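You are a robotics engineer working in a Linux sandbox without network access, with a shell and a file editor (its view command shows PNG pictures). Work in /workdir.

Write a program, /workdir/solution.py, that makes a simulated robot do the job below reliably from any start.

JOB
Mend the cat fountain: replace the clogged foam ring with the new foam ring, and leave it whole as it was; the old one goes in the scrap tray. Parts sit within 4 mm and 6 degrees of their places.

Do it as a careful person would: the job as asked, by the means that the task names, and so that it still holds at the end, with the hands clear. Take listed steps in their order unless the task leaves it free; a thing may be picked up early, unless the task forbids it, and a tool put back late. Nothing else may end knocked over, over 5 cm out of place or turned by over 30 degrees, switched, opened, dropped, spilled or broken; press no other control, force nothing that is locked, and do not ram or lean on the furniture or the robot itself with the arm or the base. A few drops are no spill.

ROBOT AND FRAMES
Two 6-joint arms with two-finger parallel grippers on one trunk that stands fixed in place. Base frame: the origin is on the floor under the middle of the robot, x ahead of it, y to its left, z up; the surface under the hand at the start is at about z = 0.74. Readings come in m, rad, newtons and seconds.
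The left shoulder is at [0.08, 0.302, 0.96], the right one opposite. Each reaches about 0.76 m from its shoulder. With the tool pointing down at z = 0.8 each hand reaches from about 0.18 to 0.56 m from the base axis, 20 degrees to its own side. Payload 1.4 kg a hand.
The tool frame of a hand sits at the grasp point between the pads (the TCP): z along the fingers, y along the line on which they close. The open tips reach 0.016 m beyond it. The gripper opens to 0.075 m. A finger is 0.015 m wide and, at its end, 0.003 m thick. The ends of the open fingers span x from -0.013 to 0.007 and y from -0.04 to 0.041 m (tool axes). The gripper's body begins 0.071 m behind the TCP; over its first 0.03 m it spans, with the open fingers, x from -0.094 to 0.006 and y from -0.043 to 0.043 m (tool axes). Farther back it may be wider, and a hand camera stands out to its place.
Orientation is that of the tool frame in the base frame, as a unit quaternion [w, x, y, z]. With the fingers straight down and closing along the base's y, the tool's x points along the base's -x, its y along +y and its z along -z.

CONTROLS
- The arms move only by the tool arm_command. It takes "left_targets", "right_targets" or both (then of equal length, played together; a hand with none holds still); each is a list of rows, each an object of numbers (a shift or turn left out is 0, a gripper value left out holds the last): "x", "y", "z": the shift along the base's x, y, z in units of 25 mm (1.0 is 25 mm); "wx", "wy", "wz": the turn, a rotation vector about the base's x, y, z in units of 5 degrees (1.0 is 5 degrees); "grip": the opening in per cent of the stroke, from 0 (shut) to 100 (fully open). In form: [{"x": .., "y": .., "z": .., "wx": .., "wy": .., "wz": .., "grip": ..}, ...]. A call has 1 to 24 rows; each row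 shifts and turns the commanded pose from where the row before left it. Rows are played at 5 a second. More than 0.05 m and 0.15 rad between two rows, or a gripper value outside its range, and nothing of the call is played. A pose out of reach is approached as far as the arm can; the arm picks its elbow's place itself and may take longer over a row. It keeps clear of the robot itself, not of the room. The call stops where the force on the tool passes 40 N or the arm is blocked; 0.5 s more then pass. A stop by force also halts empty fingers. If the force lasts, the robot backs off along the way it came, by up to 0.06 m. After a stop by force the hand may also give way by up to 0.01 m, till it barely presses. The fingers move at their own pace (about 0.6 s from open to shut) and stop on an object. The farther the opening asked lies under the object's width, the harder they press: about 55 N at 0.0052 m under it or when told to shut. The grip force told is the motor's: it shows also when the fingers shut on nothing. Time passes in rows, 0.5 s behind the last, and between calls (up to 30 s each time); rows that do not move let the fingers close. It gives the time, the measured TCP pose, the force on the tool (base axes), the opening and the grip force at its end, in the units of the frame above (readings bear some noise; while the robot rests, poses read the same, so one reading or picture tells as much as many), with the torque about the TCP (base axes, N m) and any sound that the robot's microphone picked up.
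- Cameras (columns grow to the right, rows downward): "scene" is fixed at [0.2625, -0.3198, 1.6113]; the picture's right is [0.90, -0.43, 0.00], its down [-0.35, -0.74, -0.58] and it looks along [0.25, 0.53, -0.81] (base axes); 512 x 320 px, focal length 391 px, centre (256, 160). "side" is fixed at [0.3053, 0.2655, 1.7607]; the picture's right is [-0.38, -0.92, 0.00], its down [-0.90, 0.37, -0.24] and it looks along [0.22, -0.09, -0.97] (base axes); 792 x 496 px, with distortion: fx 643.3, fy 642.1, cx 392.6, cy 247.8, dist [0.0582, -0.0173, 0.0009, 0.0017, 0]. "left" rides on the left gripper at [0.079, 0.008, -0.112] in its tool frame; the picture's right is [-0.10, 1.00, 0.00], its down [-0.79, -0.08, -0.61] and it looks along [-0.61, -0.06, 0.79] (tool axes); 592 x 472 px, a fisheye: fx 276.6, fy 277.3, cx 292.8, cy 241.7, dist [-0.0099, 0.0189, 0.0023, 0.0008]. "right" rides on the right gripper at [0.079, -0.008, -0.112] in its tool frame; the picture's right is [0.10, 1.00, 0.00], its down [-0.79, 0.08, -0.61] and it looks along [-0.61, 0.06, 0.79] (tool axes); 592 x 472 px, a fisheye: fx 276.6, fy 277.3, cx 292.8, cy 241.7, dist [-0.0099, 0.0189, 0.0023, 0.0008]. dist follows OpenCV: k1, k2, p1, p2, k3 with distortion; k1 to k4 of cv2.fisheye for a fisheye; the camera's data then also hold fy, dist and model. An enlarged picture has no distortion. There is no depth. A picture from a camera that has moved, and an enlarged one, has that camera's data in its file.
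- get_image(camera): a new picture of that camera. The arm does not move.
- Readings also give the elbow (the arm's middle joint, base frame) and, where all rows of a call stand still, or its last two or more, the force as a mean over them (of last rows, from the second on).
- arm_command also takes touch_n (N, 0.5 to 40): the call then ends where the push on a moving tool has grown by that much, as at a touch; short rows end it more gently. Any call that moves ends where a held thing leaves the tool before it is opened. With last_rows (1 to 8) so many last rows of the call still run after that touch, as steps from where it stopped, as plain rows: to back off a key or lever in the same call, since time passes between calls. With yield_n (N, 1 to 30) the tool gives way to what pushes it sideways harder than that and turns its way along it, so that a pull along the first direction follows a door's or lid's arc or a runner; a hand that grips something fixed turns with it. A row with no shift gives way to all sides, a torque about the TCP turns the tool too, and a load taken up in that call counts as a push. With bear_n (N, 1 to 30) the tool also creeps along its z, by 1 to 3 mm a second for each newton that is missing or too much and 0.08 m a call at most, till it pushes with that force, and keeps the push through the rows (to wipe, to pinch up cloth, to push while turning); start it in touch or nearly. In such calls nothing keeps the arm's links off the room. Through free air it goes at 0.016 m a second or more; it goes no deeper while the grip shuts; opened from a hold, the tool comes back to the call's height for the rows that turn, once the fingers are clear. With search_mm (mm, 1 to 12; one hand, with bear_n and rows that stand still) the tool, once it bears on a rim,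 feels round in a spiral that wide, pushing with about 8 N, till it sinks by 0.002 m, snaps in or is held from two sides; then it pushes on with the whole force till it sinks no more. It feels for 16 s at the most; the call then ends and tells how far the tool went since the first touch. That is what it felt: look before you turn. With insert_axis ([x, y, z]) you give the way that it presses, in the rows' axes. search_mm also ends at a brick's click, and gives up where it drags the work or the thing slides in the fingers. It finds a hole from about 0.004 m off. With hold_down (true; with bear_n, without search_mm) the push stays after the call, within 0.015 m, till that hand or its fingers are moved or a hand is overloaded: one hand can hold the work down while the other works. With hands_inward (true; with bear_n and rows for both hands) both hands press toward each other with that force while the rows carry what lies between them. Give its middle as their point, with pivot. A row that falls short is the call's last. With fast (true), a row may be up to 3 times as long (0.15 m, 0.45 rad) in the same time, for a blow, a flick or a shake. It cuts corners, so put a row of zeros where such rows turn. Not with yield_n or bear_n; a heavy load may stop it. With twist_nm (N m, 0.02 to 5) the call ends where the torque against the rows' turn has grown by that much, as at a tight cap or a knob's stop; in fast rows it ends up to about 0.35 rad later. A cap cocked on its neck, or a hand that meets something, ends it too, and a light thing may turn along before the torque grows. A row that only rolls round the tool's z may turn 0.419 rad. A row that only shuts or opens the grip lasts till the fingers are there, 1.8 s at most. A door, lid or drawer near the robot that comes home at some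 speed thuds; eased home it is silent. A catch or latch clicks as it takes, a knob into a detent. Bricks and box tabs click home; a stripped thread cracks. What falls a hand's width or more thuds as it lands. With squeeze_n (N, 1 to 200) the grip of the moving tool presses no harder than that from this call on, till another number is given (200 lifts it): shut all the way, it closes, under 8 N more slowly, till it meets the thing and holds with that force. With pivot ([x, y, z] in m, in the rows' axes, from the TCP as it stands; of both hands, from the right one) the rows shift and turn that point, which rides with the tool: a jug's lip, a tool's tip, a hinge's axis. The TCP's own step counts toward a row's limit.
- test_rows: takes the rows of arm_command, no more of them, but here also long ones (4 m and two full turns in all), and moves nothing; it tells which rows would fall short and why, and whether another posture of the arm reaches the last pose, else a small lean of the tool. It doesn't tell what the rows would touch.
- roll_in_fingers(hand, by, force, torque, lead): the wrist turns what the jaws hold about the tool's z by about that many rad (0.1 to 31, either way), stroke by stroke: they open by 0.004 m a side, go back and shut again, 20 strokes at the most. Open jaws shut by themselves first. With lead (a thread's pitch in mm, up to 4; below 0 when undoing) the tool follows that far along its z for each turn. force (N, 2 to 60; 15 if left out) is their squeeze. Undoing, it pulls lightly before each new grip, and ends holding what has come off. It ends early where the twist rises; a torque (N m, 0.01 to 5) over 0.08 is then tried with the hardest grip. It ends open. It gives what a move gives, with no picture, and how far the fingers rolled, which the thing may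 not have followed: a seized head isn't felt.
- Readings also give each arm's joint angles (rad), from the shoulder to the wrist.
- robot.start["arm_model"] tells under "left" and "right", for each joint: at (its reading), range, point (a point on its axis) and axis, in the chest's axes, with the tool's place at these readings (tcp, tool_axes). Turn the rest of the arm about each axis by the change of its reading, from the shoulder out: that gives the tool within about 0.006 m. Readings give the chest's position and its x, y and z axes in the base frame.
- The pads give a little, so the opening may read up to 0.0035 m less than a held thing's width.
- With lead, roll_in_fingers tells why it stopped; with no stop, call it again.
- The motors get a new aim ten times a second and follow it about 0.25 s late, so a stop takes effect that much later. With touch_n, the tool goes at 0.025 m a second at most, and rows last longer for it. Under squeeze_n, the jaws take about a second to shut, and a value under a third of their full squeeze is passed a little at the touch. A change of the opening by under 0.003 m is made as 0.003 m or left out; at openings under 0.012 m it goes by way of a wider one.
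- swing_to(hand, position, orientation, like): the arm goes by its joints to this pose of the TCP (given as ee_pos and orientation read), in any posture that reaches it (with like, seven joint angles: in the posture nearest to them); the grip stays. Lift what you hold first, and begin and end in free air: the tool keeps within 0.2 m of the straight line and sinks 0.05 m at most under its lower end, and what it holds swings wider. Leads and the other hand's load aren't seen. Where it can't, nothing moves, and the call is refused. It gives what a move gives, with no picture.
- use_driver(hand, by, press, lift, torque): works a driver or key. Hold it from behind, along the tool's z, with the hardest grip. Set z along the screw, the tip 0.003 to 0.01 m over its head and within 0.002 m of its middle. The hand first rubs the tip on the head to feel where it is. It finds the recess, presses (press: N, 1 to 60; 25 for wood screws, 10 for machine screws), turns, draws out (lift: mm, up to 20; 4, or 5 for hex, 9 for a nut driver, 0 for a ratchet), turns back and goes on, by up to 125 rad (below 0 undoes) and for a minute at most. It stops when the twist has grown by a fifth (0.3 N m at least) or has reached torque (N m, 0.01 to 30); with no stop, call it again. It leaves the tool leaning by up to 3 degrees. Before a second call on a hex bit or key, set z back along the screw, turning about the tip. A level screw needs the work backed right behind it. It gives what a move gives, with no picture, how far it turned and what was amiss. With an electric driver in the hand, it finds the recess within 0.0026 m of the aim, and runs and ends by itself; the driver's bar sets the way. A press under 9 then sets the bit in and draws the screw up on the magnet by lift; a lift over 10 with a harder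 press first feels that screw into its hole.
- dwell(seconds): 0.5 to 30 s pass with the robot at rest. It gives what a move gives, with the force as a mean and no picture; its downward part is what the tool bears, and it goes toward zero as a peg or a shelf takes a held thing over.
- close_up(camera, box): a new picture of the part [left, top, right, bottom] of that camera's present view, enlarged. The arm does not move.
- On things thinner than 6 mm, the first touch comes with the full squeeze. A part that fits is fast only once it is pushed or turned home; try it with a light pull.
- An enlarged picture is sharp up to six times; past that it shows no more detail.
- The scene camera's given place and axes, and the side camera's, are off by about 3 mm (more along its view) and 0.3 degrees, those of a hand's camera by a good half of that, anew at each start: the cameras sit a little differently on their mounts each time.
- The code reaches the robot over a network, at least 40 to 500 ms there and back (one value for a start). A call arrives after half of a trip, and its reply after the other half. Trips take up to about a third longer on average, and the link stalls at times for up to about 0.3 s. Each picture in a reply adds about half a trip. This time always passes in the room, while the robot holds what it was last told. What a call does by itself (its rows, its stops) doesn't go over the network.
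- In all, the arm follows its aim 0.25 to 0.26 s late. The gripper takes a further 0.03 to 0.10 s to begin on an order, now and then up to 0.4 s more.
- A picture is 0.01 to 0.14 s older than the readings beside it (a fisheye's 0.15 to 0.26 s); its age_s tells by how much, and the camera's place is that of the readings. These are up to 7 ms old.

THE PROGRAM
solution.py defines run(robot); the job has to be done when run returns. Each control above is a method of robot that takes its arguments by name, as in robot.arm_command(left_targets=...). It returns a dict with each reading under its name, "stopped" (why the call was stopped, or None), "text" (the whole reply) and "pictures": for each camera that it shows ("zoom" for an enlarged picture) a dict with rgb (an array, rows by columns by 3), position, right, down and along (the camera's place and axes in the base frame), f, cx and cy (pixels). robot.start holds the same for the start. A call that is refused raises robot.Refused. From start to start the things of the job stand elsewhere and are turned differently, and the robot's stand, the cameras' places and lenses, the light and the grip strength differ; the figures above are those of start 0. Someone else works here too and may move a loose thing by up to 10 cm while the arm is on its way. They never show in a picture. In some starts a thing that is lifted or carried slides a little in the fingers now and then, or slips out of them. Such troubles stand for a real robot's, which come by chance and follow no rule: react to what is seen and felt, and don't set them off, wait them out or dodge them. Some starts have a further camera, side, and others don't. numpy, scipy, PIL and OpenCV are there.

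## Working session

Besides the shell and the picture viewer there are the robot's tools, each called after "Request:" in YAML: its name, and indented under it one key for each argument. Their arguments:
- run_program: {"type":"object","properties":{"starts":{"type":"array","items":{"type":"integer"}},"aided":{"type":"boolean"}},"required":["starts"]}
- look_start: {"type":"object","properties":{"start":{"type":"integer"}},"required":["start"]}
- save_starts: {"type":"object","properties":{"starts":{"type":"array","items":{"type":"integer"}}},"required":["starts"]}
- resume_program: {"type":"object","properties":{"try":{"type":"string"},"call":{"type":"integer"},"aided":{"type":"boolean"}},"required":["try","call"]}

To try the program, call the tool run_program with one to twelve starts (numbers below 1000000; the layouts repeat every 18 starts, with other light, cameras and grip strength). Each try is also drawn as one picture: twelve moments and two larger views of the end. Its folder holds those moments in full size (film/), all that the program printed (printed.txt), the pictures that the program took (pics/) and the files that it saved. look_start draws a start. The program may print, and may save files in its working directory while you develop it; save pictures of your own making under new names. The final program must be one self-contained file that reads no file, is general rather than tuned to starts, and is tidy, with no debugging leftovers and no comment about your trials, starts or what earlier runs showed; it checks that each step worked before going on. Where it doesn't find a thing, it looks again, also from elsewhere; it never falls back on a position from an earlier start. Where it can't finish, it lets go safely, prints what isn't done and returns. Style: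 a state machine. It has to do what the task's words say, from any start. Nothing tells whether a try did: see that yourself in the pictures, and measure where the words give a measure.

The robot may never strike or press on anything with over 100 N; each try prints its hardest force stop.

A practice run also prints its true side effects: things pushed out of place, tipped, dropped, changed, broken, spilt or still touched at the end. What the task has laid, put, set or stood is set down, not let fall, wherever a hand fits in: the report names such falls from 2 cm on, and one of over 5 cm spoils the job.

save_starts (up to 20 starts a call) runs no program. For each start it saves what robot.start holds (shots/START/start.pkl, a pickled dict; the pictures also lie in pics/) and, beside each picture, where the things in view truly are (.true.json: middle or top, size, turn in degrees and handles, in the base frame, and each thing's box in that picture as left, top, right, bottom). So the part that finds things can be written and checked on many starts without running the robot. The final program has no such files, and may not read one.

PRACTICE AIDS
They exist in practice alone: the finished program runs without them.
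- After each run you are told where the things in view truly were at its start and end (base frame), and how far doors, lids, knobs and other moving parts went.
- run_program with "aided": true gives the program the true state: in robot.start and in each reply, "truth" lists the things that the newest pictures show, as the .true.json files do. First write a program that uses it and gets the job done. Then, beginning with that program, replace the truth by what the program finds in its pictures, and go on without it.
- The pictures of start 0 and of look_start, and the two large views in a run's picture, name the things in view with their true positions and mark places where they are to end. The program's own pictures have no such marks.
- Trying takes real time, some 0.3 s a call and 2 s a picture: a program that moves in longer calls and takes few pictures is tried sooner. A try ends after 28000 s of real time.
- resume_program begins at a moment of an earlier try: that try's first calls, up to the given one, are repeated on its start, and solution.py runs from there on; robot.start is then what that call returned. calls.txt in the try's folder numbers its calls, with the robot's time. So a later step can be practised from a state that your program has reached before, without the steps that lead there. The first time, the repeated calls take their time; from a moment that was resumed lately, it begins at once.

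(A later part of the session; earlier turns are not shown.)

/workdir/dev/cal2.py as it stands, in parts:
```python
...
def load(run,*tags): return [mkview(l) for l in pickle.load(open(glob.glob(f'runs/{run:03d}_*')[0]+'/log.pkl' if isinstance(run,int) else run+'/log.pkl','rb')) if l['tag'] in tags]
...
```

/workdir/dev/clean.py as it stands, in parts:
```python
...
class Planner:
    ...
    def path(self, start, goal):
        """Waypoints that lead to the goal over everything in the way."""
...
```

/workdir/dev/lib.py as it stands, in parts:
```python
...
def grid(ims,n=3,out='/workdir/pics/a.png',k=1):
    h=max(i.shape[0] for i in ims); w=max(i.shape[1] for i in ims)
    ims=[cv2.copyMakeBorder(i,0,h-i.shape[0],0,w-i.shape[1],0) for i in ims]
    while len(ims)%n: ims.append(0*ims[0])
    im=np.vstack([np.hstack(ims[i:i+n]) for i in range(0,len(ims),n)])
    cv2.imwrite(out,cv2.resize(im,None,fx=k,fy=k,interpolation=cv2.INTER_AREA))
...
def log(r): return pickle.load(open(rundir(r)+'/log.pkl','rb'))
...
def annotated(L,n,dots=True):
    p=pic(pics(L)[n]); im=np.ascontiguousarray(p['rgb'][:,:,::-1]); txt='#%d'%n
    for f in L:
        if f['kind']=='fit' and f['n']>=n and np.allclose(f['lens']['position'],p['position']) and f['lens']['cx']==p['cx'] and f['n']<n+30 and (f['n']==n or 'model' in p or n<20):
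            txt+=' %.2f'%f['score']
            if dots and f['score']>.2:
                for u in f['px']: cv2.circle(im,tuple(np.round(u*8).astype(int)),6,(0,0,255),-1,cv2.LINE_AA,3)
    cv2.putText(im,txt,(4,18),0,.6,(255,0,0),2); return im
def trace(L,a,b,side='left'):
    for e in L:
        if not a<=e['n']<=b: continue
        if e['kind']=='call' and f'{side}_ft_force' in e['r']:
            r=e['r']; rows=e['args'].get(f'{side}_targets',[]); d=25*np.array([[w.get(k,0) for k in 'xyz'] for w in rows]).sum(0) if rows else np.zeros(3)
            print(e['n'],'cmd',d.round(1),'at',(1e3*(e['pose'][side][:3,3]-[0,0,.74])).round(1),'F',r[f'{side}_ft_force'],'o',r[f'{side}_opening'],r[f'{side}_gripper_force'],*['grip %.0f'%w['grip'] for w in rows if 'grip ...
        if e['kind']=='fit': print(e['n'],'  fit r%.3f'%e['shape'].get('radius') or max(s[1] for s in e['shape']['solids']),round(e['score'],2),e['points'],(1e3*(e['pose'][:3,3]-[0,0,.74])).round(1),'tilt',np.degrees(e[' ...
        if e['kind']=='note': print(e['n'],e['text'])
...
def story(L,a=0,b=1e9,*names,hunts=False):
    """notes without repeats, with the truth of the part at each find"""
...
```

```bash
cd /workdir && cat > /tmp/s.py <<'E'
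exec(open('/workdir/dev/lib.py').read())
L=log('26:12'); story(L,0,1e9,'clogged',hunts=False)
print(); story(L,[e['n'] for e in L if e['kind']=='note' and 'DROP' in e['text'] and 'clogged' in e['text']][0],1e9,'clogged',hunts=True)
E
python3 /tmp/s.py; ls runs/026_start12
```

```text
survey daisy #0-15 t16 cpu10.5  
  #31  heard: pop 
take daisy #33-53 t73 cpu1.9 left l20 [0.475 0.045] 
DROP #55 daisy [ 0.022 -0.101  0.172] 
  FOUND #80 daisy [0.473 0.151 0.823] tilt 54 lying conf [0.56, 0.38, 0.38, 0.36, 0.32] [([0.488, 0.152, 0.823], 54)]
take daisy #80-102 t168 cpu1.7 left l20 [0.345 0.085] 
take top #122-143 t213 cpu1.0 left l20 [0.39 0.56] 
  #144  heard: thud 
DROP #145 top [-0.03   0.216  0.156] 
  FOUND #160 top [0.419 0.407 0.751] tilt 0  conf [0.64, 0.64, 0.6, 0.6] [([0.436, 0.406, 0.75], 0)]
take filter #160-183 t259 cpu1.1 left l20 [0.505 0.03 ] 
take clogged ring #204-230 t308 cpu3.3 left l20 [0.295 0.175] 
DROP #232 clogged ring [-0.069 -0.024  0.165] 
  FOUND #265 clogged ring [0.49  0.276 0.864] tilt 46 lying conf [0.49, 0.45, 0.4, 0.38, 0.34] [([0.431, 0.188, 0.775], 90)]
#268 take clogged ring TROUBLE the clogged ring is not found 
take clogged ring #265-268 t395 cpu1.4 left l50 [ 0.55  -0.095] 
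  FOUND #283 clogged ring [0.414 0.189 0.778] tilt 90 lying conf [0.69, 0.42, 0.42, 0.41, 0.39] [([0.431, 0.188, 0.775], 90)]
#283 take clogged ring TROUBLE no way was found to move the clogged ring 
take clogged ring #283-283 t416 cpu0.0 left l50 [ 0.55  -0.095] 
  FOUND #314 clogged ring [0.473 0.192 0.876] tilt 36 lying conf [0.42, 0.35, 0.27, 0.27, 0.26] [([0.431, 0.188, 0.775], 90)]
#317 take clogged ring TROUBLE the clogged ring is not found 
take clogged ring #314-317 t501 cpu1.8 left l40 [ 0.495 -0.115] 
  FOUND #332 clogged ring [0.41 0.19 0.78] tilt 79 lying conf [0.43, 0.4, 0.36, 0.35, 0.35] [([0.431, 0.188, 0.775], 90)]
#332 take clogged ring TROUBLE no way was found to move the clogged ring 
take clogged ring #332-332 t522 cpu0.0 left l40 [ 0.495 -0.115] 
  FOUND #363 clogged ring [0.465 0.186 0.881] tilt 36 lying conf [0.42, 0.41, 0.4, 0.33, 0.33] [([0.431, 0.188, 0.775], 90)]
#366 take clogged ring TROUBLE the clogged ring is not found 
take clogged ring #363-366 t605 cpu1.7 left l40 [ 0.495 -0.115] 
  FOUND #381 clogged ring [0.409 0.194 0.781] tilt 79 lying conf [0.42, 0.42, 0.4, 0.36, 0.33] [([0.431, 0.188, 0.775], 90)]
#381 take clogged ring TROUBLE no way was found to move the clogged ring 
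take clogged ring #381-381 t625 cpu0.0 left l40 [ 0.495 -0.115] 
  FOUND #406 clogged ring [0.164 0.338 0.78 ] tilt 99 lying conf [0.47, 0.35, 0.35, 0.31, 0.31] [([0.431, 0.188, 0.775], 90)]
#406 take clogged ring TROUBLE no way was found to move the clogged ring 
take clogged ring #406-406 t682 cpu0.0 left l40 [ 0.495 -0.115] 
  FOUND #448 clogged ring [0.155 0.159 0.758] tilt 88 lying conf [0.63, 0.52] [([0.431, 0.188, 0.775], 90)]
#448 take clogged ring TROUBLE no way was found to move the clogged ring 
take clogged ring #448-448 t754 cpu0.1 left l40 [ 0.495 -0.115] 
  FOUND #465 clogged ring [0.161 0.154 0.767] tilt 87 lying conf [0.64, 0.52] [([0.431, 0.188, 0.775], 90)]
#465 take clogged ring TROUBLE no way was found to move the clogged ring 
take clogged ring #465-465 t776 cpu0.1 left l40 [ 0.495 -0.115] 
  FOUND #521 clogged ring [0.152 0.16  0.761] tilt 88 lying conf [0.64, 0.53] [([0.431, 0.188, 0.775], 90)]
#521 take clogged ring TROUBLE no way was found to move the clogged ring 
take clogged ring #521-521 t868 cpu0.0 left l40 [ 0.495 -0.115] 
  FOUND #557 clogged ring [0.151 0.16  0.761] tilt 93 lying conf [0.52] [([0.431, 0.188, 0.775], 90)]
#557 take clogged ring TROUBLE no way was found to move the clogged ring 
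take clogged ring #557-557 t926 cpu0.0 left l40 [ 0.495 -0.115] 
  FOUND #594 clogged ring [0.152 0.16  0.76 ] tilt 88 lying conf [0.63] [([0.431, 0.188, 0.775], 90)]
#594 take clogged ring TROUBLE no way was found to move the clogged ring 
take clogged ring #594-594 t984 cpu0.0 left l40 [ 0.495 -0.115] 
  FOUND #611 clogged ring [0.16  0.154 0.767] tilt 87 lying conf [0.63, 0.53] [([0.431, 0.188, 0.775], 90)]
#611 take clogged ring TROUBLE no way was found to move the clogged ring 
take clogged ring #611-611 t1006 cpu0.0 left l40 [ 0.495 -0.115] 
give_up new ring #693-698 t1163 cpu0.1  

DROP #232 clogged ring [-0.069 -0.024  0.165] 
  hunt #247 0.64 n394 at [0.145 0.167 0.754] tilt 88 [0.63, 0.53, 0.52] [([0.431, 0.188, 0.775], 90)]
  hunt #249 0.20 n366 at [0.16  0.279 0.775] tilt 92 [0.19, 0.16, 0.16] [([0.431, 0.188, 0.775], 90)]
  hunt #253 0.64 n341 at [0.421 0.092 0.775] tilt 85 [0.64, 0.66, 0.66] [([0.431, 0.188, 0.775], 90)]
  hunt #255 0.53 n278 at [0.429 0.074 0.759] tilt 65 [0.53, 0.37, 0.23] [([0.431, 0.188, 0.775], 90)]
  hunt #257 0.30 n117 at [0.387 0.246 0.778] tilt 54 [0.18, 0.17, 0.16] [([0.431, 0.188, 0.775], 90)]
  hunt #259 0.46 n348 at [0.356 0.106 0.771] tilt 78 [0.2, 0.2, 0.2] [([0.431, 0.188, 0.775], 90)]
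  hunt #261 0.27 n464 at [0.337 0.08  0.795] tilt 51 [0.22, 0.19, 0.17] [([0.431, 0.188, 0.775], 90)]
  hunt #263 0.66 n142 at [0.49  0.276 0.864] tilt 46 [0.5, 0.48, 0.34] [([0.431, 0.188, 0.775], 90)]
  hunt #265 0.71 n176 at [0.444 0.216 0.882] tilt 37 [0.71, 0.4, 0.46] [([0.431, 0.188, 0.775], 90)]
  FOUND #265 clogged ring [0.49  0.276 0.864] tilt 46 lying conf [0.49, 0.45, 0.4, 0.38, 0.34] [([0.431, 0.188, 0.775], 90)]
#268 take clogged ring TROUBLE the clogged ring is not found 
take clogged ring #265-268 t395 cpu1.4 left l50 [ 0.55  -0.095] 
  hunt #281 0.48 n179 at [0.438 0.164 0.853] tilt 53 [0.44, 0.44, 0.33] [([0.431, 0.188, 0.775], 90)]
  hunt #283 0.71 n146 at [0.414 0.189 0.778] tilt 90 [0.5, 0.45, 0.45] [([0.431, 0.188, 0.775], 90)]
  FOUND #283 clogged ring [0.414 0.189 0.778] tilt 90 lying conf [0.69, 0.42, 0.42, 0.41, 0.39] [([0.431, 0.188, 0.775], 90)]
#283 take clogged ring TROUBLE no way was found to move the clogged ring 
take clogged ring #283-283 t416 cpu0.0 left l50 [ 0.55  -0.095] 
  hunt #296 0.45 n202 at [0.426 0.174 0.87 ] tilt 53 [0.36, 0.36, 0.35] [([0.431, 0.188, 0.775], 90)]
  hunt #298 0.69 n191 at [0.462 0.189 0.883] tilt 36 [0.72, 0.39, 0.36] [([0.431, 0.188, 0.775], 90)]
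  hunt #300 0.27 n298 at [0.461 0.087 0.762] tilt 61 [0.25, 0.22, 0.2] [([0.431, 0.188, 0.775], 90)]
  hunt #304 0.63 n395 at [0.144 0.167 0.754] tilt 88 [0.63, 0.52, 0.52] [([0.431, 0.188, 0.775], 90)]
  hunt #306 0.22 n317 at [0.158 0.327 0.779] tilt 86 [0.19, 0.18, 0.19] [([0.431, 0.188, 0.775], 90)]
  hunt #310 0.36 n156 at [0.377 0.21  0.778] tilt 53 [0.27, 0.23, 0.25] [([0.431, 0.188, 0.775], 90)]
  hunt #312 0.47 n389 at [0.346 0.27  0.778] tilt 45 [0.36, 0.36, 0.37] [([0.431, 0.188, 0.775], 90)]
  hunt #314 0.20 n382 at [0.351 0.11  0.782] tilt 75 [0.19, 0.19, 0.18] [([0.431, 0.188, 0.775], 90)]
  FOUND #314 clogged ring [0.473 0.192 0.876] tilt 36 lying conf [0.42, 0.35, 0.27, 0.27, 0.26] [([0.431, 0.188, 0.775], 90)]
#317 take clogged ring TROUBLE the clogged ring is not found 
take clogged ring #314-317 t501 cpu1.8 left l40 [ 0.495 -0.115] 
  hunt #330 0.61 n111 at [0.512 0.128 0.834] tilt 78 [0.47, 0.49, 0.38] [([0.431, 0.188, 0.775], 90)]
  hunt #332 0.64 n114 at [0.368 0.182 0.78 ] tilt 55 [0.49, 0.46, 0.45] [([0.431, 0.188, 0.775], 90)]
  FOUND #332 clogged ring [0.41 0.19 0.78] tilt 79 lying conf [0.43, 0.4, 0.36, 0.35, 0.35] [([0.431, 0.188, 0.775], 90)]
#332 take clogged ring TROUBLE no way was found to move the clogged ring 
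take clogged ring #332-332 t522 cpu0.0 left l40 [ 0.495 -0.115] 
  hunt #345 0.43 n193 at [0.429 0.167 0.863] tilt 53 [0.44, 0.34, 0.34] [([0.431, 0.188, 0.775], 90)]
  hunt #347 0.72 n174 at [0.472 0.188 0.875] tilt 36 [0.7, 0.43, 0.47] [([0.431, 0.188, 0.775], 90)]
  hunt #349 0.52 n361 at [0.42  0.092 0.767] tilt 85 [0.52, 0.53, 0.53] [([0.431, 0.188, 0.775], 90)]
  hunt #351 0.32 n180 at [0.45  0.132 0.775] tilt 55 [0.27, 0.26, 0.2] [([0.431, 0.188, 0.775], 90)]
  hunt #355 0.63 n394 at [0.147 0.163 0.754] tilt 88 [0.62, 0.52, 0.52] [([0.431, 0.188, 0.775], 90)]
  hunt #357 0.20 n334 at [0.148 0.295 0.766] tilt 92 [0.18, 0.16, 0.15] [([0.431, 0.188, 0.775], 90)]
  hunt #359 0.23 n295 at [0.149 0.38  0.801] tilt 91 [0.22, 0.2, 0.2] [([0.431, 0.188, 0.775], 90)]
  hunt #363 0.19 n408 at [0.342 0.096 0.779] tilt 89 [0.19, 0.18, 0.18] [([0.431, 0.188, 0.775], 90)]
  FOUND #363 clogged ring [0.465 0.186 0.881] tilt 36 lying conf [0.42, 0.41, 0.4, 0.33, 0.33] [([0.431, 0.188, 0.775], 90)]
#366 take clogged ring TROUBLE the clogged ring is not found 
take clogged ring #363-366 t605 cpu1.7 left l40 [ 0.495 -0.115] 
  hunt #379 0.45 n178 at [0.436 0.162 0.85 ] tilt 53 [0.48, 0.44, 0.39] [([0.431, 0.188, 0.775], 90)]
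  hunt #381 0.51 n161 at [0.46  0.189 0.839] tilt 41 [0.48, 0.47, 0.47] [([0.431, 0.188, 0.775], 90)]
  FOUND #381 clogged ring [0.409 0.194 0.781] tilt 79 lying conf [0.42, 0.42, 0.4, 0.36, 0.33] [([0.431, 0.188, 0.775], 90)]
#381 take clogged ring TROUBLE no way was found to move the clogged ring 
take clogged ring #381-381 t625 cpu0.0 left l40 [ 0.495 -0.115] 
  hunt #394 0.45 n191 at [0.428 0.167 0.862] tilt 53 [0.4, 0.39, 0.34] [([0.431, 0.188, 0.775], 90)]
  hunt #396 0.71 n184 at [0.445 0.212 0.883] tilt 36 [0.66, 0.37, 0.46] [([0.431, 0.188, 0.775], 90)]
  hunt #398 0.67 n330 at [0.423 0.088 0.767] tilt 85 [0.67, 0.67, 0.67] [([0.431, 0.188, 0.775], 90)]
  hunt #400 0.37 n292 at [0.423 0.074 0.77 ] tilt 66 [0.3, 0.23, 0.26] [([0.431, 0.188, 0.775], 90)]
  hunt #404 0.62 n416 at [0.164 0.148 0.749] tilt 89 [0.63, 0.53, 0.52] [([0.431, 0.188, 0.775], 90)]
  hunt #406 0.37 n423 at [0.163 0.339 0.779] tilt 99 [0.22, 0.19, 0.19] [([0.431, 0.188, 0.775], 90)]
  FOUND #406 clogged ring [0.164 0.338 0.78 ] tilt 99 lying conf [0.47, 0.35, 0.35, 0.31, 0.31] [([0.431, 0.188, 0.775], 90)]
#406 take clogged ring TROUBLE no way was found to move the clogged ring 
take clogged ring #406-406 t682 cpu0.0 left l40 [ 0.495 -0.115] 
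  hunt #420 0.23 n149 at [0.145 0.295 0.753] tilt 88 [0.22, 0.21, 0.2] [([0.431, 0.188, 0.775], 90)]
  hunt #422 0.26 n287 at [0.148 0.383 0.802] tilt 92 [0.26, 0.26, 0.25] [([0.431, 0.188, 0.775], 90)]
  hunt #424 0.64 n393 at [0.135 0.177 0.744] tilt 85 [0.59, 0.53, 0.52] [([0.431, 0.188, 0.775], 90)]
  hunt #428 0.14 n261 at [0.241 0.478 0.765] tilt 95 [0.14, 0.13, 0.11] [([0.431, 0.188, 0.775], 90)]
  hunt #444 0.20 n344 at [0.149 0.294 0.765] tilt 93 [0.19, 0.15, 0.15] [([0.431, 0.188, 0.775], 90)]
  hunt #446 0.25 n316 at [0.148 0.381 0.801] tilt 91 [0.24, 0.25, 0.22] [([0.431, 0.188, 0.775], 90)]
  hunt #448 0.63 n407 at [0.154 0.16  0.76 ] tilt 88 [0.63, 0.52, 0.52] [([0.431, 0.188, 0.775], 90)]
  FOUND #448 clogged ring [0.155 0.159 0.758] tilt 88 lying conf [0.63, 0.52] [([0.431, 0.188, 0.775], 90)]
#448 take clogged ring TROUBLE no way was found to move the clogged ring 
take clogged ring #448-448 t754 cpu0.1 left l40 [ 0.495 -0.115] 
  hunt #463 0.22 n189 at [0.166 0.267 0.77 ] tilt 93 [0.21, 0.21, 0.2] [([0.431, 0.188, 0.775], 90)]
  hunt #465 0.64 n432 at [0.16  0.154 0.767] tilt 87 [0.63, 0.52, 0.53] [([0.431, 0.188, 0.775], 90)]
  FOUND #465 clogged ring [0.161 0.154 0.767] tilt 87 lying conf [0.64, 0.52] [([0.431, 0.188, 0.775], 90)]
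#465 take clogged ring TROUBLE no way was found to move the clogged ring 
take clogged ring #465-465 t776 cpu0.1 left l40 [ 0.495 -0.115] 
  hunt #480 0.21 n199 at [0.167 0.266 0.771] tilt 96 [0.2, 0.2, 0.19] [([0.431, 0.188, 0.775], 90)]
  hunt #482 0.63 n392 at [0.143 0.17  0.75 ] tilt 87 [0.63, 0.53, 0.52] [([0.431, 0.188, 0.775], 90)]
  hunt #484 0.24 n290 at [0.143 0.389 0.797] tilt 91 [0.22, 0.2, 0.2] [([0.431, 0.188, 0.775], 90)]
  hunt #502 0.63 n394 at [0.146 0.163 0.754] tilt 88 [0.62, 0.53, 0.52] [([0.431, 0.188, 0.775], 90)]
  hunt #504 0.19 n349 at [0.146 0.299 0.764] tilt 91 [0.19, 0.17, 0.16] [([0.431, 0.188, 0.775], 90)]
  hunt #506 0.25 n199 at [0.146 0.389 0.797] tilt 90 [0.21, 0.21, 0.2] [([0.431, 0.188, 0.775], 90)]
  hunt #521 0.64 n417 at [0.152 0.16  0.761] tilt 88 [0.64, 0.53, 0.53] [([0.431, 0.188, 0.775], 90)]
  FOUND #521 clogged ring [0.152 0.16  0.761] tilt 88 lying conf [0.64, 0.53] [([0.431, 0.188, 0.775], 90)]
#521 take clogged ring TROUBLE no way was found to move the clogged ring 
take clogged ring #521-521 t868 cpu0.0 left l40 [ 0.495 -0.115] 
  hunt #536 0.21 n197 at [0.167 0.266 0.771] tilt 95 [0.2, 0.2, 0.19] [([0.431, 0.188, 0.775], 90)]
  hunt #538 0.63 n390 at [0.143 0.17  0.75 ] tilt 86 [0.62, 0.52, 0.52] [([0.431, 0.188, 0.775], 90)]
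  hunt #540 0.20 n292 at [0.169 0.386 0.733] tilt 96 [0.19, 0.19, 0.18] [([0.431, 0.188, 0.775], 90)]
  hunt #557 0.63 n395 at [0.142 0.168 0.753] tilt 87 [0.63, 0.52, 0.52] [([0.431, 0.188, 0.775], 90)]
  FOUND #557 clogged ring [0.151 0.16  0.761] tilt 93 lying conf [0.52] [([0.431, 0.188, 0.775], 90)]
#557 take clogged ring TROUBLE no way was found to move the clogged ring 
take clogged ring #557-557 t926 cpu0.0 left l40 [ 0.495 -0.115] 
  hunt #572 0.22 n193 at [0.167 0.267 0.77 ] tilt 95 [0.2, 0.19, 0.19] [([0.431, 0.188, 0.775], 90)]
  hunt #574 0.63 n392 at [0.142 0.171 0.751] tilt 87 [0.62, 0.52, 0.52] [([0.431, 0.188, 0.775], 90)]
  hunt #576 0.22 n317 at [0.155 0.35  0.805] tilt 90 [0.2, 0.19, 0.19] [([0.431, 0.188, 0.775], 90)]
  hunt #594 0.63 n414 at [0.153 0.16  0.761] tilt 88 [0.64, 0.53, 0.52] [([0.431, 0.188, 0.775], 90)]
  FOUND #594 clogged ring [0.152 0.16  0.76 ] tilt 88 lying conf [0.63] [([0.431, 0.188, 0.775], 90)]
#594 take clogged ring TROUBLE no way was found to move the clogged ring 
take clogged ring #594-594 t984 cpu0.0 left l40 [ 0.495 -0.115] 
  hunt #609 0.22 n191 at [0.167 0.267 0.77 ] tilt 93 [0.2, 0.19, 0.19] [([0.431, 0.188, 0.775], 90)]
  hunt #611 0.63 n433 at [0.16  0.154 0.767] tilt 87 [0.63, 0.52, 0.52] [([0.431, 0.188, 0.775], 90)]
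  FOUND #611 clogged ring [0.16  0.154 0.767] tilt 87 lying conf [0.63, 0.53] [([0.431, 0.188, 0.775], 90)]
#611 take clogged ring TROUBLE no way was found to move the clogged ring 
take clogged ring #611-611 t1006 cpu0.0 left l40 [ 0.495 -0.115] 
  hunt #626 0.21 n199 at [0.167 0.266 0.77 ] tilt 95 [0.2, 0.2, 0.2] [([0.431, 0.188, 0.775], 90)]
  hunt #628 0.63 n394 at [0.142 0.17  0.751] tilt 87 [0.63, 0.53, 0.52] [([0.431, 0.188, 0.775], 90)]
  hunt #630 0.25 n291 at [0.144 0.389 0.797] tilt 90 [0.24, 0.21, 0.2] [([0.431, 0.188, 0.775], 90)]
  hunt #648 0.63 n394 at [0.143 0.169 0.752] tilt 88 [0.63, 0.53, 0.52] [([0.431, 0.188, 0.775], 90)]
  hunt #650 0.21 n333 at [0.147 0.296 0.765] tilt 93 [0.19, 0.18, 0.16] [([0.431, 0.188, 0.775], 90)]
  hunt #652 0.23 n287 at [0.15  0.373 0.803] tilt 91 [0.23, 0.21, 0.2] [([0.431, 0.188, 0.775], 90)]
  hunt #667 0.64 n396 at [0.142 0.169 0.753] tilt 88 [0.63, 0.54, 0.52] [([0.431, 0.188, 0.775], 90)]
  hunt #669 0.23 n222 at [0.16  0.305 0.763] tilt 82 [0.19, 0.19, 0.19] [([0.431, 0.188, 0.775], 90)]
  hunt #671 0.23 n304 at [0.145 0.39  0.796] tilt 91 [0.23, 0.21, 0.2] [([0.431, 0.188, 0.775], 90)]
  hunt #689 0.63 n394 at [0.142 0.169 0.753] tilt 88 [0.63, 0.53, 0.52] [([0.431, 0.188, 0.775], 90)]
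  hunt #691 0.19 n331 at [0.146 0.295 0.768] tilt 89 [0.19, 0.19, 0.16] [([0.431, 0.188, 0.775], 90)]
  hunt #693 0.24 n300 at [0.15  0.377 0.801] tilt 90 [0.24, 0.22, 0.2] [([0.431, 0.188, 0.775], 90)]
give_up new ring #693-698 t1163 cpu0.1  
calls.txt
film
film.png
log.pkl
pics
printed.txt
solution.py
```

```bash
cd /workdir && cat > /tmp/s.py <<'E'
exec(open('/workdir/dev/lib.py').read())
L=log('26:12'); grid([annotated(L,n) for n in (247,253,263,265,283,259)],3,k=.8)
E
python3 /tmp/s.py
```

```text
(no output)
```

View /workdir/pics/a.png

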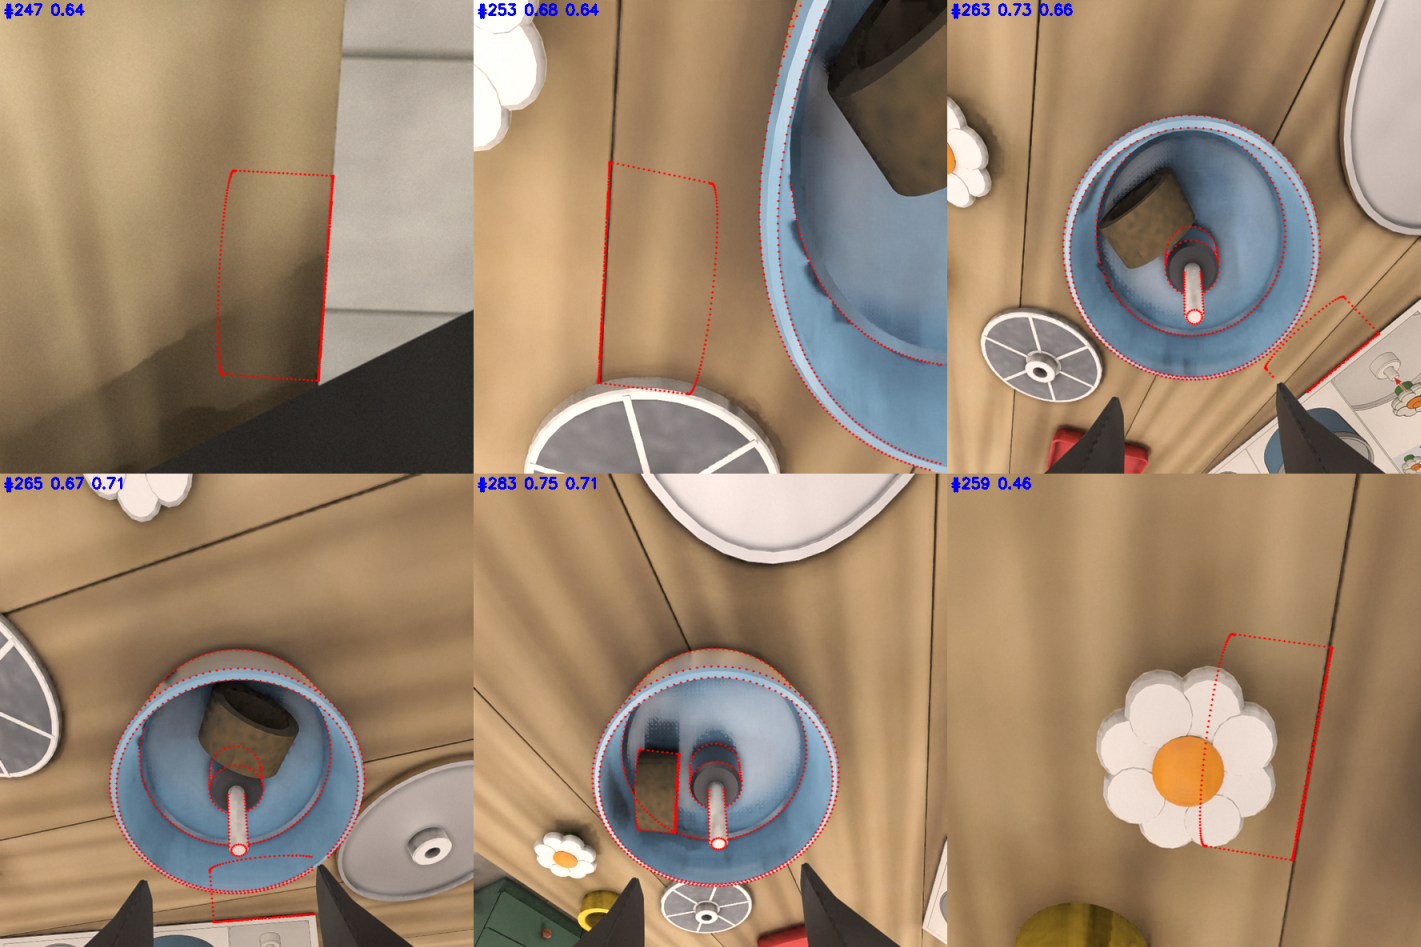

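```bash
cd /workdir && cat > /tmp/s.py <<'E'
exec(open('/workdir/dev/lib.py').read())
for r in ('26:9','26:6'):
    L=log(r); story(L,0,1e9); print()
E
python3 /tmp/s.py | cut -c1-150
```

```text
survey daisy #0-15 t16 cpu11.9  
  #32  heard: pop 
take daisy #34-54 t73 cpu2.0 left l20 [0.4   0.265] 
take top #73-94 t111 cpu1.0 left l20 [0.39  0.125] 
DROP #96 top [-0.038 -0.007  0.146] 
  FOUND #111 top [0.561 0.23  0.812] tilt 1 stack conf [0.64, 0.64, 0.64, 0.6, 0.58] [([0.553, 0.238, 0.812], 0)]
take top #111-133 t155 cpu1.1 left l20 [0.39  0.125] 
take filter #149-173 t195 cpu1.0 left l20 [0.47 0.39] 
take clogged ring #192-218 t239 cpu1.2 left l28 [ 0.5307 -0.0169] 
DROP #220 clogged ring [-0.027 -0.112  0.154] 
  FOUND #236 clogged ring [0.542 0.001 0.784] tilt 49 lying conf [0.55, 0.5, 0.45, 0.33, 0.27] [([0.556, 0.085, 0.754], 180)]
#240 take clogged ring TROUBLE the clogged ring is not found 
take clogged ring #236-240 t280 cpu0.6 left l30 [ 0.5306 -0.0169] 
  FOUND #265 clogged ring [0.563 0.076 0.756] tilt 1  conf [0.68, 0.68, 0.68, 0.68, 0.68] [([0.556, 0.085, 0.754], 180)]
  #279 stopped in row 1 (left hand): the held thing left the tool; the commanded pose is now the measured one 
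take new ring #265-284 t344 cpu1.0 left l20 [0.5612 0.2289] 
DROP #286 new ring [-0.175 -0.234  0.084] 
  FOUND #302 new ring [ 0.392 -0.018  0.757] tilt 1  conf [0.76, 0.76, 0.76, 0.76, 0.29] [([0.387, -0.011, 0.754], 0)]
  #316 stopped in row 1 (left hand): the held thing left the tool; the commanded pose is now the measured one 
take new ring #302-321 t384 cpu1.0 left l20 [0.5616 0.229 ] 
  #380 stopped in row 1 (left hand): the held thing left the tool; the commanded pose is now the measured one 
#380 take filter TROUBLE  1 (left hand): the held thing left the tool; the commanded  
take filter #360-380 t440 cpu0.8 left l20 [0.5612 0.2296] 
  FOUND #401 filter [0.471 0.391 0.752] tilt 0  conf [0.82, 0.81, 0.81, 0.81] [([0.462, 0.396, 0.751], 0)]
take filter #401-419 t480 cpu1.0 left l20 [0.5611 0.2297] 
DROP #421 filter [-0.101  0.162  0.077] 
  FOUND #437 filter [0.472 0.389 0.752] tilt 0  conf [0.82, 0.82, 0.82, 0.82] [([0.464, 0.395, 0.751], 0)]
take filter #437-454 t517 cpu1.1 left l20 [0.5612 0.2298] 
take top #503-520 t575 cpu1.0 left l20 [0.5611 0.2296] 
take daisy #557-574 t624 cpu1.4 left l20 [0.5615 0.2309] 
DROP #576 daisy [-0.174  0.041  0.101] 
  FOUND #591 daisy [0.398 0.265 0.755] tilt 0  conf [0.6, 0.6, 0.59, 0.27, 0.27] [([0.39, 0.271, 0.756], 0)]
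take daisy #591-607 t671 cpu1.5 left l20 [0.5614 0.231 ] 
  #656  heard: snap 
  #681 stopped in row 2 (left hand): the arm was blocked (hand on something outside); the commanded pose is now the measured one 
#684 press clogged ring TROUBLE the daisy did not snap home 
  #710 stopped in row 2 (left hand): the arm was blocked (hand on something outside); the commanded pose is now the measured one 
#714 press clogged ring TROUBLE the daisy did not snap home 
#752 press clogged ring TROUBLE the daisy did not snap home 
  #779 stopped in row 2 (left hand): the arm was blocked (hand on something outside); the commanded pose is now the measured one 
#783 press clogged ring TROUBLE the daisy did not snap home 
  #816 stopped in row 2 (left hand): the arm was blocked (hand on something outside); the commanded pose is now the measured one 
#819 press clogged ring TROUBLE the daisy did not snap home 
#853 press clogged ring TROUBLE the daisy did not snap home 
  #888 stopped in row 2 (left hand): the arm was blocked (hand on something outside); the commanded pose is now the measured one 
#892 press clogged ring TROUBLE the daisy did not snap home 
  #926 stopped in row 2 (left hand): the arm was blocked (hand on something outside); the commanded pose is now the measured one 
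#929 press clogged ring TROUBLE the daisy did not snap home 
  #961 stopped in row 2 (left hand): the arm was blocked (hand on something outside); the commanded pose is now the measured one 
#965 press clogged ring TROUBLE the daisy did not snap home 
  #993 stopped in row 2 (left hand): the arm was blocked (hand on something outside); the commanded pose is now the measured one 
#996 press clogged ring TROUBLE the daisy did not snap home 
  #1030 stopped in row 2 (left hand): the arm was blocked (hand on something outside); the commanded pose is now the measured one 
#1033 press clogged ring TROUBLE the daisy did not snap home 
  #1063 stopped in row 2 (left hand): the arm was blocked (hand on something outside); the commanded pose is now the measured one 
#1067 press clogged ring TROUBLE the daisy did not snap home 
  #1093 stopped in row 2 (left hand): the arm was blocked (hand on something outside); the commanded pose is now the measured one 
#1096 press clogged ring TROUBLE the daisy did not snap home 
  #1131 stopped in row 2 (left hand): the arm was blocked (hand on something outside); the commanded pose is now the measured one 
#1134 press clogged ring TROUBLE the daisy did not snap home 
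  #1166 stopped in row 2 (left hand): the arm was blocked (hand on something outside); the commanded pose is now the measured one 
#1169 press clogged ring TROUBLE the daisy did not snap home 
#1205 press clogged ring TROUBLE the daisy did not snap home 
#1210 press clogged ring TROUBLE the fountain is not found 
give_up clogged ring #1210-1212 t1325 cpu0.0  

survey daisy #0-15 t18 cpu11.5  
  #31  heard: pop 
take daisy #33-53 t81 cpu1.8 left l20 [0.355 0.265] 
DROP #55 daisy [-0.053 -0.072  0.155] 
  FOUND #80 daisy [0.392 0.369 0.769] tilt 61 lying conf [0.43, 0.43, 0.36, 0.36, 0.34] [([0.45, 0.356, 0.823], 54)]
#80 take daisy TROUBLE no way was found to move the daisy 
take daisy #80-80 t145 cpu0.0 left l20 [0.355 0.265] 
  FOUND #108 daisy [0.433 0.354 0.824] tilt 54 lying conf [0.58, 0.58, 0.58, 0.47, 0.42] [([0.45, 0.356, 0.823], 54)]
take daisy #108-129 t261 cpu1.7 left l40 [0.355 0.265] 
take top #150-172 t313 cpu1.2 left l20 [0.51 0.19] 
  #173  heard: thud 
DROP #174 top [ 0.056 -0.203  0.11 ] 
  FOUND #193 top [0.509 0.192 0.754] tilt 0  conf [0.71, 0.71, 0.71, 0.71] [([0.524, 0.189, 0.75], 0)]
take filter #193-219 t374 cpu1.2 left l20 [0.39 0.56] 
take clogged ring #237-263 t426 cpu1.2 left l20 [ 0.4608 -0.0072] 
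  #264  heard: thud 
DROP #265 clogged ring [ 0.006 -0.375  0.164] 
  FOUND #283 clogged ring [0.465 0.03  0.775] tilt 42 lying conf [0.69, 0.69, 0.37, 0.36, 0.32] [([0.48, 0.03, 0.773], 42)]
  #301 stopped in row 1 (left hand): the held thing left the tool; the commanded pose is now the measured one 
take clogged ring #283-306 t496 cpu1.1 left l50 [0.4415 0.0075] 
  #343 stopped in row 1 (left hand): the held thing left the tool; the commanded pose is now the measured one 
take new ring #330-347 t541 cpu1.1 left l20 [0.4628 0.3891] 
  #348  heard: thud 
DROP #349 new ring [-0.034 -0.129  0.163] 
  FOUND #364 new ring [0.505 0.408 0.827] tilt 50 lying conf [0.48, 0.48, 0.48, 0.48, 0.45] [([0.435, 0.256, 0.759], 10)]
#367 take new ring TROUBLE the new ring is not found 
take new ring #364-367 t579 cpu0.6 left l60 [0.2839 0.4379] 
  FOUND #382 new ring [0.495 0.412 0.837] tilt 50 lying conf [0.57, 0.54, 0.48, 0.45, 0.44] [([0.435, 0.256, 0.759], 10)]
#385 take new ring TROUBLE the new ring is not found 
take new ring #382-385 t611 cpu0.6 left l60 [0.2839 0.4379] 
  FOUND #400 new ring [0.514 0.368 0.819] tilt 49 lying conf [0.45, 0.45, 0.33, 0.32, 0.32] [([0.435, 0.256, 0.759], 10)]
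#403 take new ring TROUBLE the new ring is not found 
take new ring #400-403 t642 cpu0.5 left l60 [0.2839 0.4379] 
  FOUND #418 new ring [0.51  0.416 0.818] tilt 50 lying conf [0.49, 0.46, 0.46, 0.43, 0.33] [([0.435, 0.256, 0.759], 10)]
#421 take new ring TROUBLE the new ring is not found 
take new ring #418-421 t675 cpu0.6 left l60 [0.2839 0.4379] 
  FOUND #436 new ring [0.506 0.326 0.832] tilt 50 lying conf [0.57, 0.51, 0.51, 0.4, 0.38] [([0.435, 0.256, 0.759], 10)]
#439 take new ring TROUBLE the new ring is not found 
take new ring #436-439 t708 cpu0.6 left l60 [0.2839 0.4379] 
  FOUND #454 new ring [0.507 0.395 0.827] tilt 50 lying conf [0.56, 0.46, 0.46, 0.42, 0.33] [([0.435, 0.256, 0.759], 10)]
#457 take new ring TROUBLE the new ring is not found 
take new ring #454-457 t740 cpu0.6 left l60 [0.2839 0.4379] 
  FOUND #472 new ring [0.509 0.416 0.819] tilt 49 lying conf [0.5, 0.49, 0.47, 0.44, 0.39] [([0.435, 0.256, 0.759], 10)]
#475 take new ring TROUBLE the new ring is not found 
take new ring #472-475 t772 cpu0.5 left l60 [0.2839 0.4379] 
  FOUND #490 new ring [0.536 0.369 0.794] tilt 52 lying conf [0.46, 0.45, 0.44, 0.35, 0.33] [([0.435, 0.256, 0.759], 10)]
#493 take new ring TROUBLE the new ring is not found 
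take new ring #490-493 t804 cpu0.4 left l60 [0.2839 0.4379] 
  FOUND #509 new ring [0.509 0.413 0.819] tilt 50 lying conf [0.53, 0.49, 0.49, 0.48, 0.41] [([0.435, 0.256, 0.759], 10)]
#512 take new ring TROUBLE the new ring is not found 
take new ring #509-512 t838 cpu0.5 left l60 [0.2839 0.4379] 
  FOUND #527 new ring [0.511 0.413 0.818] tilt 50 lying conf [0.47, 0.46, 0.43, 0.41, 0.33] [([0.435, 0.256, 0.759], 10)]
#530 take new ring TROUBLE the new ring is not found 
take new ring #527-530 t870 cpu0.5 left l60 [0.2839 0.4379] 
  FOUND #545 new ring [0.511 0.403 0.819] tilt 50 lying conf [0.52, 0.51, 0.48, 0.43, 0.39] [([0.435, 0.256, 0.759], 10)]
#548 take new ring TROUBLE the new ring is not found 
take new ring #545-548 t902 cpu0.5 left l60 [0.2839 0.4379] 
  FOUND #563 new ring [0.507 0.402 0.826] tilt 50 lying conf [0.49, 0.47, 0.45, 0.42, 0.34] [([0.435, 0.256, 0.759], 10)]
#566 take new ring TROUBLE the new ring is not found 
take new ring #563-566 t934 cpu0.6 left l60 [0.2839 0.4379] 
  FOUND #581 new ring [0.511 0.414 0.819] tilt 51 lying conf [0.52, 0.51, 0.48, 0.42, 0.32] [([0.435, 0.256, 0.759], 10)]
#584 take new ring TROUBLE the new ring is not found 
take new ring #581-584 t967 cpu0.6 left l60 [0.2839 0.4379] 
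  FOUND #599 new ring [0.505 0.395 0.828] tilt 50 lying conf [0.55, 0.46, 0.46, 0.43, 0.36] [([0.435, 0.256, 0.759], 10)]
#602 take new ring TROUBLE the new ring is not found 
take new ring #599-602 t1000 cpu0.6 left l60 [0.2839 0.4379] 
  FOUND #617 new ring [0.506 0.399 0.828] tilt 50 lying conf [0.49, 0.48, 0.47, 0.37, 0.32] [([0.435, 0.256, 0.759], 10)]
#620 take new ring TROUBLE the new ring is not found 
take new ring #617-620 t1032 cpu0.6 left l60 [0.2839 0.4379] 
  FOUND #635 new ring [0.51  0.417 0.819] tilt 50 lying conf [0.49, 0.48, 0.48, 0.46, 0.42] [([0.435, 0.256, 0.759], 10)]
#638 take new ring TROUBLE the new ring is not found 
take new ring #635-638 t1065 cpu0.5 left l60 [0.2839 0.4379] 
  FOUND #653 new ring [0.52  0.439 0.872] tilt 94 lying conf [0.49, 0.38, 0.37, 0.34, 0.31] [([0.435, 0.256, 0.759], 10)]
#657 take new ring TROUBLE the new ring is not found 
take new ring #653-657 t1102 cpu0.6 left l80 [0.2817 0.4339] 
  FOUND #672 new ring [0.503 0.414 0.828] tilt 52 lying conf [0.56, 0.55, 0.45, 0.45, 0.33] [([0.435, 0.256, 0.759], 10)]
#675 take new ring TROUBLE the new ring is not found 
take new ring #672-675 t1139 cpu0.6 left l60 [0.2839 0.4379] 
  FOUND #690 new ring [0.517 0.417 0.81 ] tilt 50 lying conf [0.52, 0.4, 0.4, 0.39, 0.33] [([0.435, 0.256, 0.759], 10)]
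#693 take new ring TROUBLE the new ring is not found 
take new ring #690-693 t1172 cpu0.5 left l60 [0.2839 0.4379] 
  FOUND #708 new ring [0.538 0.37  0.797] tilt 49 lying conf [0.48, 0.48, 0.47, 0.43, 0.43] [([0.435, 0.256, 0.759], 10)]
#711 take new ring TROUBLE the new ring is not found 
take new ring #708-711 t1207 cpu0.4 left l60 [0.2839 0.4379] 
  FOUND #726 new ring [0.52  0.363 0.811] tilt 48 lying conf [0.48, 0.4, 0.4, 0.38, 0.3] [([0.435, 0.256, 0.759], 10)]
#729 take new ring TROUBLE the new ring is not found 
take new ring #726-729 t1240 cpu0.6 left l60 [0.2839 0.4379] 
give_up new ring #729-731 t1245 cpu0.0  
```

```bash
cd /workdir && cat > /tmp/s.py <<'E'
exec(open('/workdir/dev/lib.py').read())
L=log('26:9'); trace(L,275,284); print(); trace(L,374,384); print(); trace(L,645,660)
E
python3 /tmp/s.py | cut -c1-170
```

```text
275 cmd [-0. -0. -3.] at [388.4 -15.2  45.9] F [-0.5, 0.9, 1.3] o 0.0748 0.0 
276 cmd [-0.2  0.1 -3. ] at [388.4 -15.3  41.8] F [-0.4, -0.8, 1.3] o 0.0748 0.1 
277 cmd [-0.2  0.2 -3. ] at [387.5 -15.   38.4] F [0.3, 0.6, 1.1] o 0.0748 0.0 
278 cmd [ 0.7 -0.1 -3. ] at [388.4 -15.7  35.8] F [-1.3, 0.9, 1.0] o 0.0748 0.0 
279 cmd [0 0 0] at [388.2 -15.8  35.8] F [-0.4, 1.1, 1.4] o 0.0547 1.1 grip 73 stopped in row 1 (left hand): the held thing left the tool; the commanded pose is now the m
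279   #279 stopped in row 1 (left hand): the held thing left the tool; the commanded pose is now the measured one
280 cmd [-0.  0. 10.] at [385.3 -12.5  36.4] F [2.3, -1.9, -2.5] o 0.0547 0.8 
281 cmd [ 3.  -3.3  9.8] at [388.6 -16.2  47.2] F [-1.3, 1.6, -0.4] o 0.0547 0.7 
282 cmd [-0.4  0.4 10. ] at [388.1 -15.   56.2] F [-0.1, 1.2, -1.1] o 0.0547 0.2 
283 cmd [ 0.1 -0.8  6.6] at [389.  -16.4  62.6] F [0.6, 1.0, -2.3] o 0.0547 0.3 
284   fit r0.029 0.78 652 [393.3 -20.9  30.4] tilt [-0.3  1.4] moved [-0.2 -0.9 -0.2]
284 take new ring #265-284 t344 cpu1.0 left l20 [0.5612 0.2289]
284 STATE fit new ring

374 cmd [-1.6 -0.2  0.5] at [464.4 387.3  26.9] F [-0.9, 0.3, 1.1] o 0.0748 0.0 
375 cmd [1.9 0.5 1.9] at [465.5 387.   26.8] F [-1.0, -0.7, 0.2] o 0.0748 0.1 
376 cmd [0 0 0] at [465.2 387.2  26.4] F [-0.4, 0.7, 0.9] o 0.0252 32.2 grip 0 
377 cmd [-0. -0. 10.] at [461.8 386.8  27.5] F [2.3, 1.2, -2.5] o 0.0252 32.3 
378 cmd [3.3 0.5 9.9] at [462.3 386.3  35.3] F [0.1, 0.5, -1.2] o 0.0252 33.2 
379 cmd [2.9 0.9 9.8] at [465.8 387.4  46.5] F [0.0, 0.7, -2.1] o 0.0258 0.1 
380 cmd [-0.6 -0.2  6.9] at [466.6 387.9  50.4] F [-2.4, -0.1, -1.0] o 0.0 24.1 stopped in row 1 (left hand): the held thing left the tool; the commanded pose is now the 
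380   #380 stopped in row 1 (left hand): the held thing left the tool; the commanded pose is now the measured one
380 #380 take filter TROUBLE  1 (left hand): the held thing left the tool; the commanded 
380 take filter #360-380 t440 cpu0.8 left l20 [0.5612 0.2296]
380 STATE recover filter
380 #380 recover filter TROUBLE the filter is not found
380 recover filter #380-380 t440 cpu0.0 
380 STATE recover filter
381 cmd [-0. -0. 20.] at [463.  386.6  62.5] F [-0.9, 0.4, -2.7] o 0.0 24.1 
382 cmd [ 3.6  1.4 19.8] at [468.  389.3  83.8] F [3.1, 0.6, -1.7] o 0.0 24.3 
383 cmd [-1.4 -1.3 20. ] at [466.4 387.6 103.8] F [-0.1, 0.5, -2.6] o 0.0 24.1 
384 cmd [ 0.2  0.3 20. ] at [466.7 388.4 123.4] F [-0.2, 0.2, -2.0] o 0.0 24.5 

645 cmd [-0.2 -0.2 -3. ] at [557.2 231.5 110.4] F [3.5, -1.2, 6.7] o 0.0524 16.7 
646 cmd [ 0.4 -0.8  6.9] at [557.2 230.5 110.7] F [3.7, -0.4, 3.1] o 0.0524 17.0 
647 cmd [0 0 0] at [557.5 231.8 110.1] F [-1.4, 0.0, 0.7] o 0.0751 0.0 grip 100 
648 cmd [-0. -0. 20.] at [551.3 232.3 116.7] F [1.3, 0.3, -1.3] o 0.0751 0.0 
649 cmd [ 6.2 -0.5 19.6] at [557.9 232.3 132.1] F [0.5, 0.5, -2.0] o 0.0751 0.0 
650 cmd [-0.4 -0.5 19.9] at [558.1 232.7 153.5] F [-4.3, 0.1, -2.6] o 0.0751 0.0 
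651   fit r0.086 0.61 487 [561.6 230.7   1.6] tilt [0.2 0. ] moved [-0.1  0.2  0.9]
651   fit r0.026 0.64 93 [561.8 230.1  85.1] tilt [0.5 0.1] moved [ 0.3 -0.7  1.5]
651 fit daisy #607-651 t708 cpu4.9 
651 STATE press clogged ring
652 cmd [0 0 0] at [558.4 232.  154.7] F [0.4, 0.0, -1.6] o 0.0269 0.1 grip 35 
653 cmd [ 2.8 -1.3 -1.9] at [560.2 231.4 165.4] F [1.7, 0.0, 0.7] o 0.0269 0.0 
654   fit r0.086 0.41 457 [552.1 231.5  -4.3] tilt [-0.1 -0. ] moved [-9.6  0.8 -5. ]
655   fit r0.086 0.65 363 [554.2 231.3  -4.6] tilt [ 1.5 -0.2] moved [-7.5  0.6 -5.3]
656 cmd [ -8.8   0.2 -26.2] at [559.5 232.1 138.5] F [3.9, -1.0, 1.5] o 0.0269 0.1 
656   #656  heard: snap
657 cmd [-8.3 -0.5  1. ] at [547.4 232.6 135.5] F [5.1, -2.1, 1.3] o 0.0269 0.1 
658 cmd [ 3.8 -1.   3.5] at [548.7 232.  137.2] F [1.9, 1.3, 0.3] o 0.0269 0.1 
659 cmd [ 2.5 -0.4  1.8] at [551.5 230.7 136.9] F [0.5, 0.0, -0.4] o 0.0269 0.1 
660   fit r0.086 0.65 401 [561.4 229.1   0.8] tilt [0.2 0.1] moved [ 5.7 -1.9  0.4]
```

```bash
cd /workdir && cat > /tmp/s.py <<'E'
exec(open('/workdir/dev/lib.py').read())
import os
for d in sorted(glob.glob('runs/0[12]*_start*')):
    if int(d[5:8])<18 or not os.path.exists(d+'/log.pkl'): continue
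    L=pickle.load(open(d+'/log.pkl','rb')); st=''; out=[]
    for e in L:
        if e['kind']=='note':
            if e['text'].startswith('STATE'): st=e['text'][6:]
        if e['kind']=='call' and e['r'].get('stopped') and 'left the tool' in e['r']['stopped']:
            rows=e['args'].get('left_targets') or e['args'].get('right_targets')
            if 'grip' in rows[0]: continue
            out.append('%s #%d z%.3f'%(st,e['n'],e['pose']['left'][2,3]-.74))
    print(d[5:],out)
E
python3 /tmp/s.py | cut -c1-200
```

```text
018_start0 []
018_start1 []
019_start2 []
019_start3 []
019_start4 []
019_start5 ['fit filter #225 z0.147']
019_start6 []
019_start7 []
020_start10 []
020_start3 []
020_start5 []
020_start8 []
021_start0 ['fit new ring #218 z0.036']
021_start3 []
022_start11 ['fit top #312 z0.131']
022_start12 []
022_start13 []
022_start14 ['take filter #119 z0.086']
022_start15 []
022_start3 []
022_start8 []
022_start9 []
025_start10 ['take top #84 z0.118']
025_start12 ['take filter #120 z0.094']
025_start13 []
025_start16 []
025_start17 ['fit filter #245 z0.142']
025_start3 []
026_start12 []
026_start6 []
026_start9 ['take filter #380 z0.050']
```

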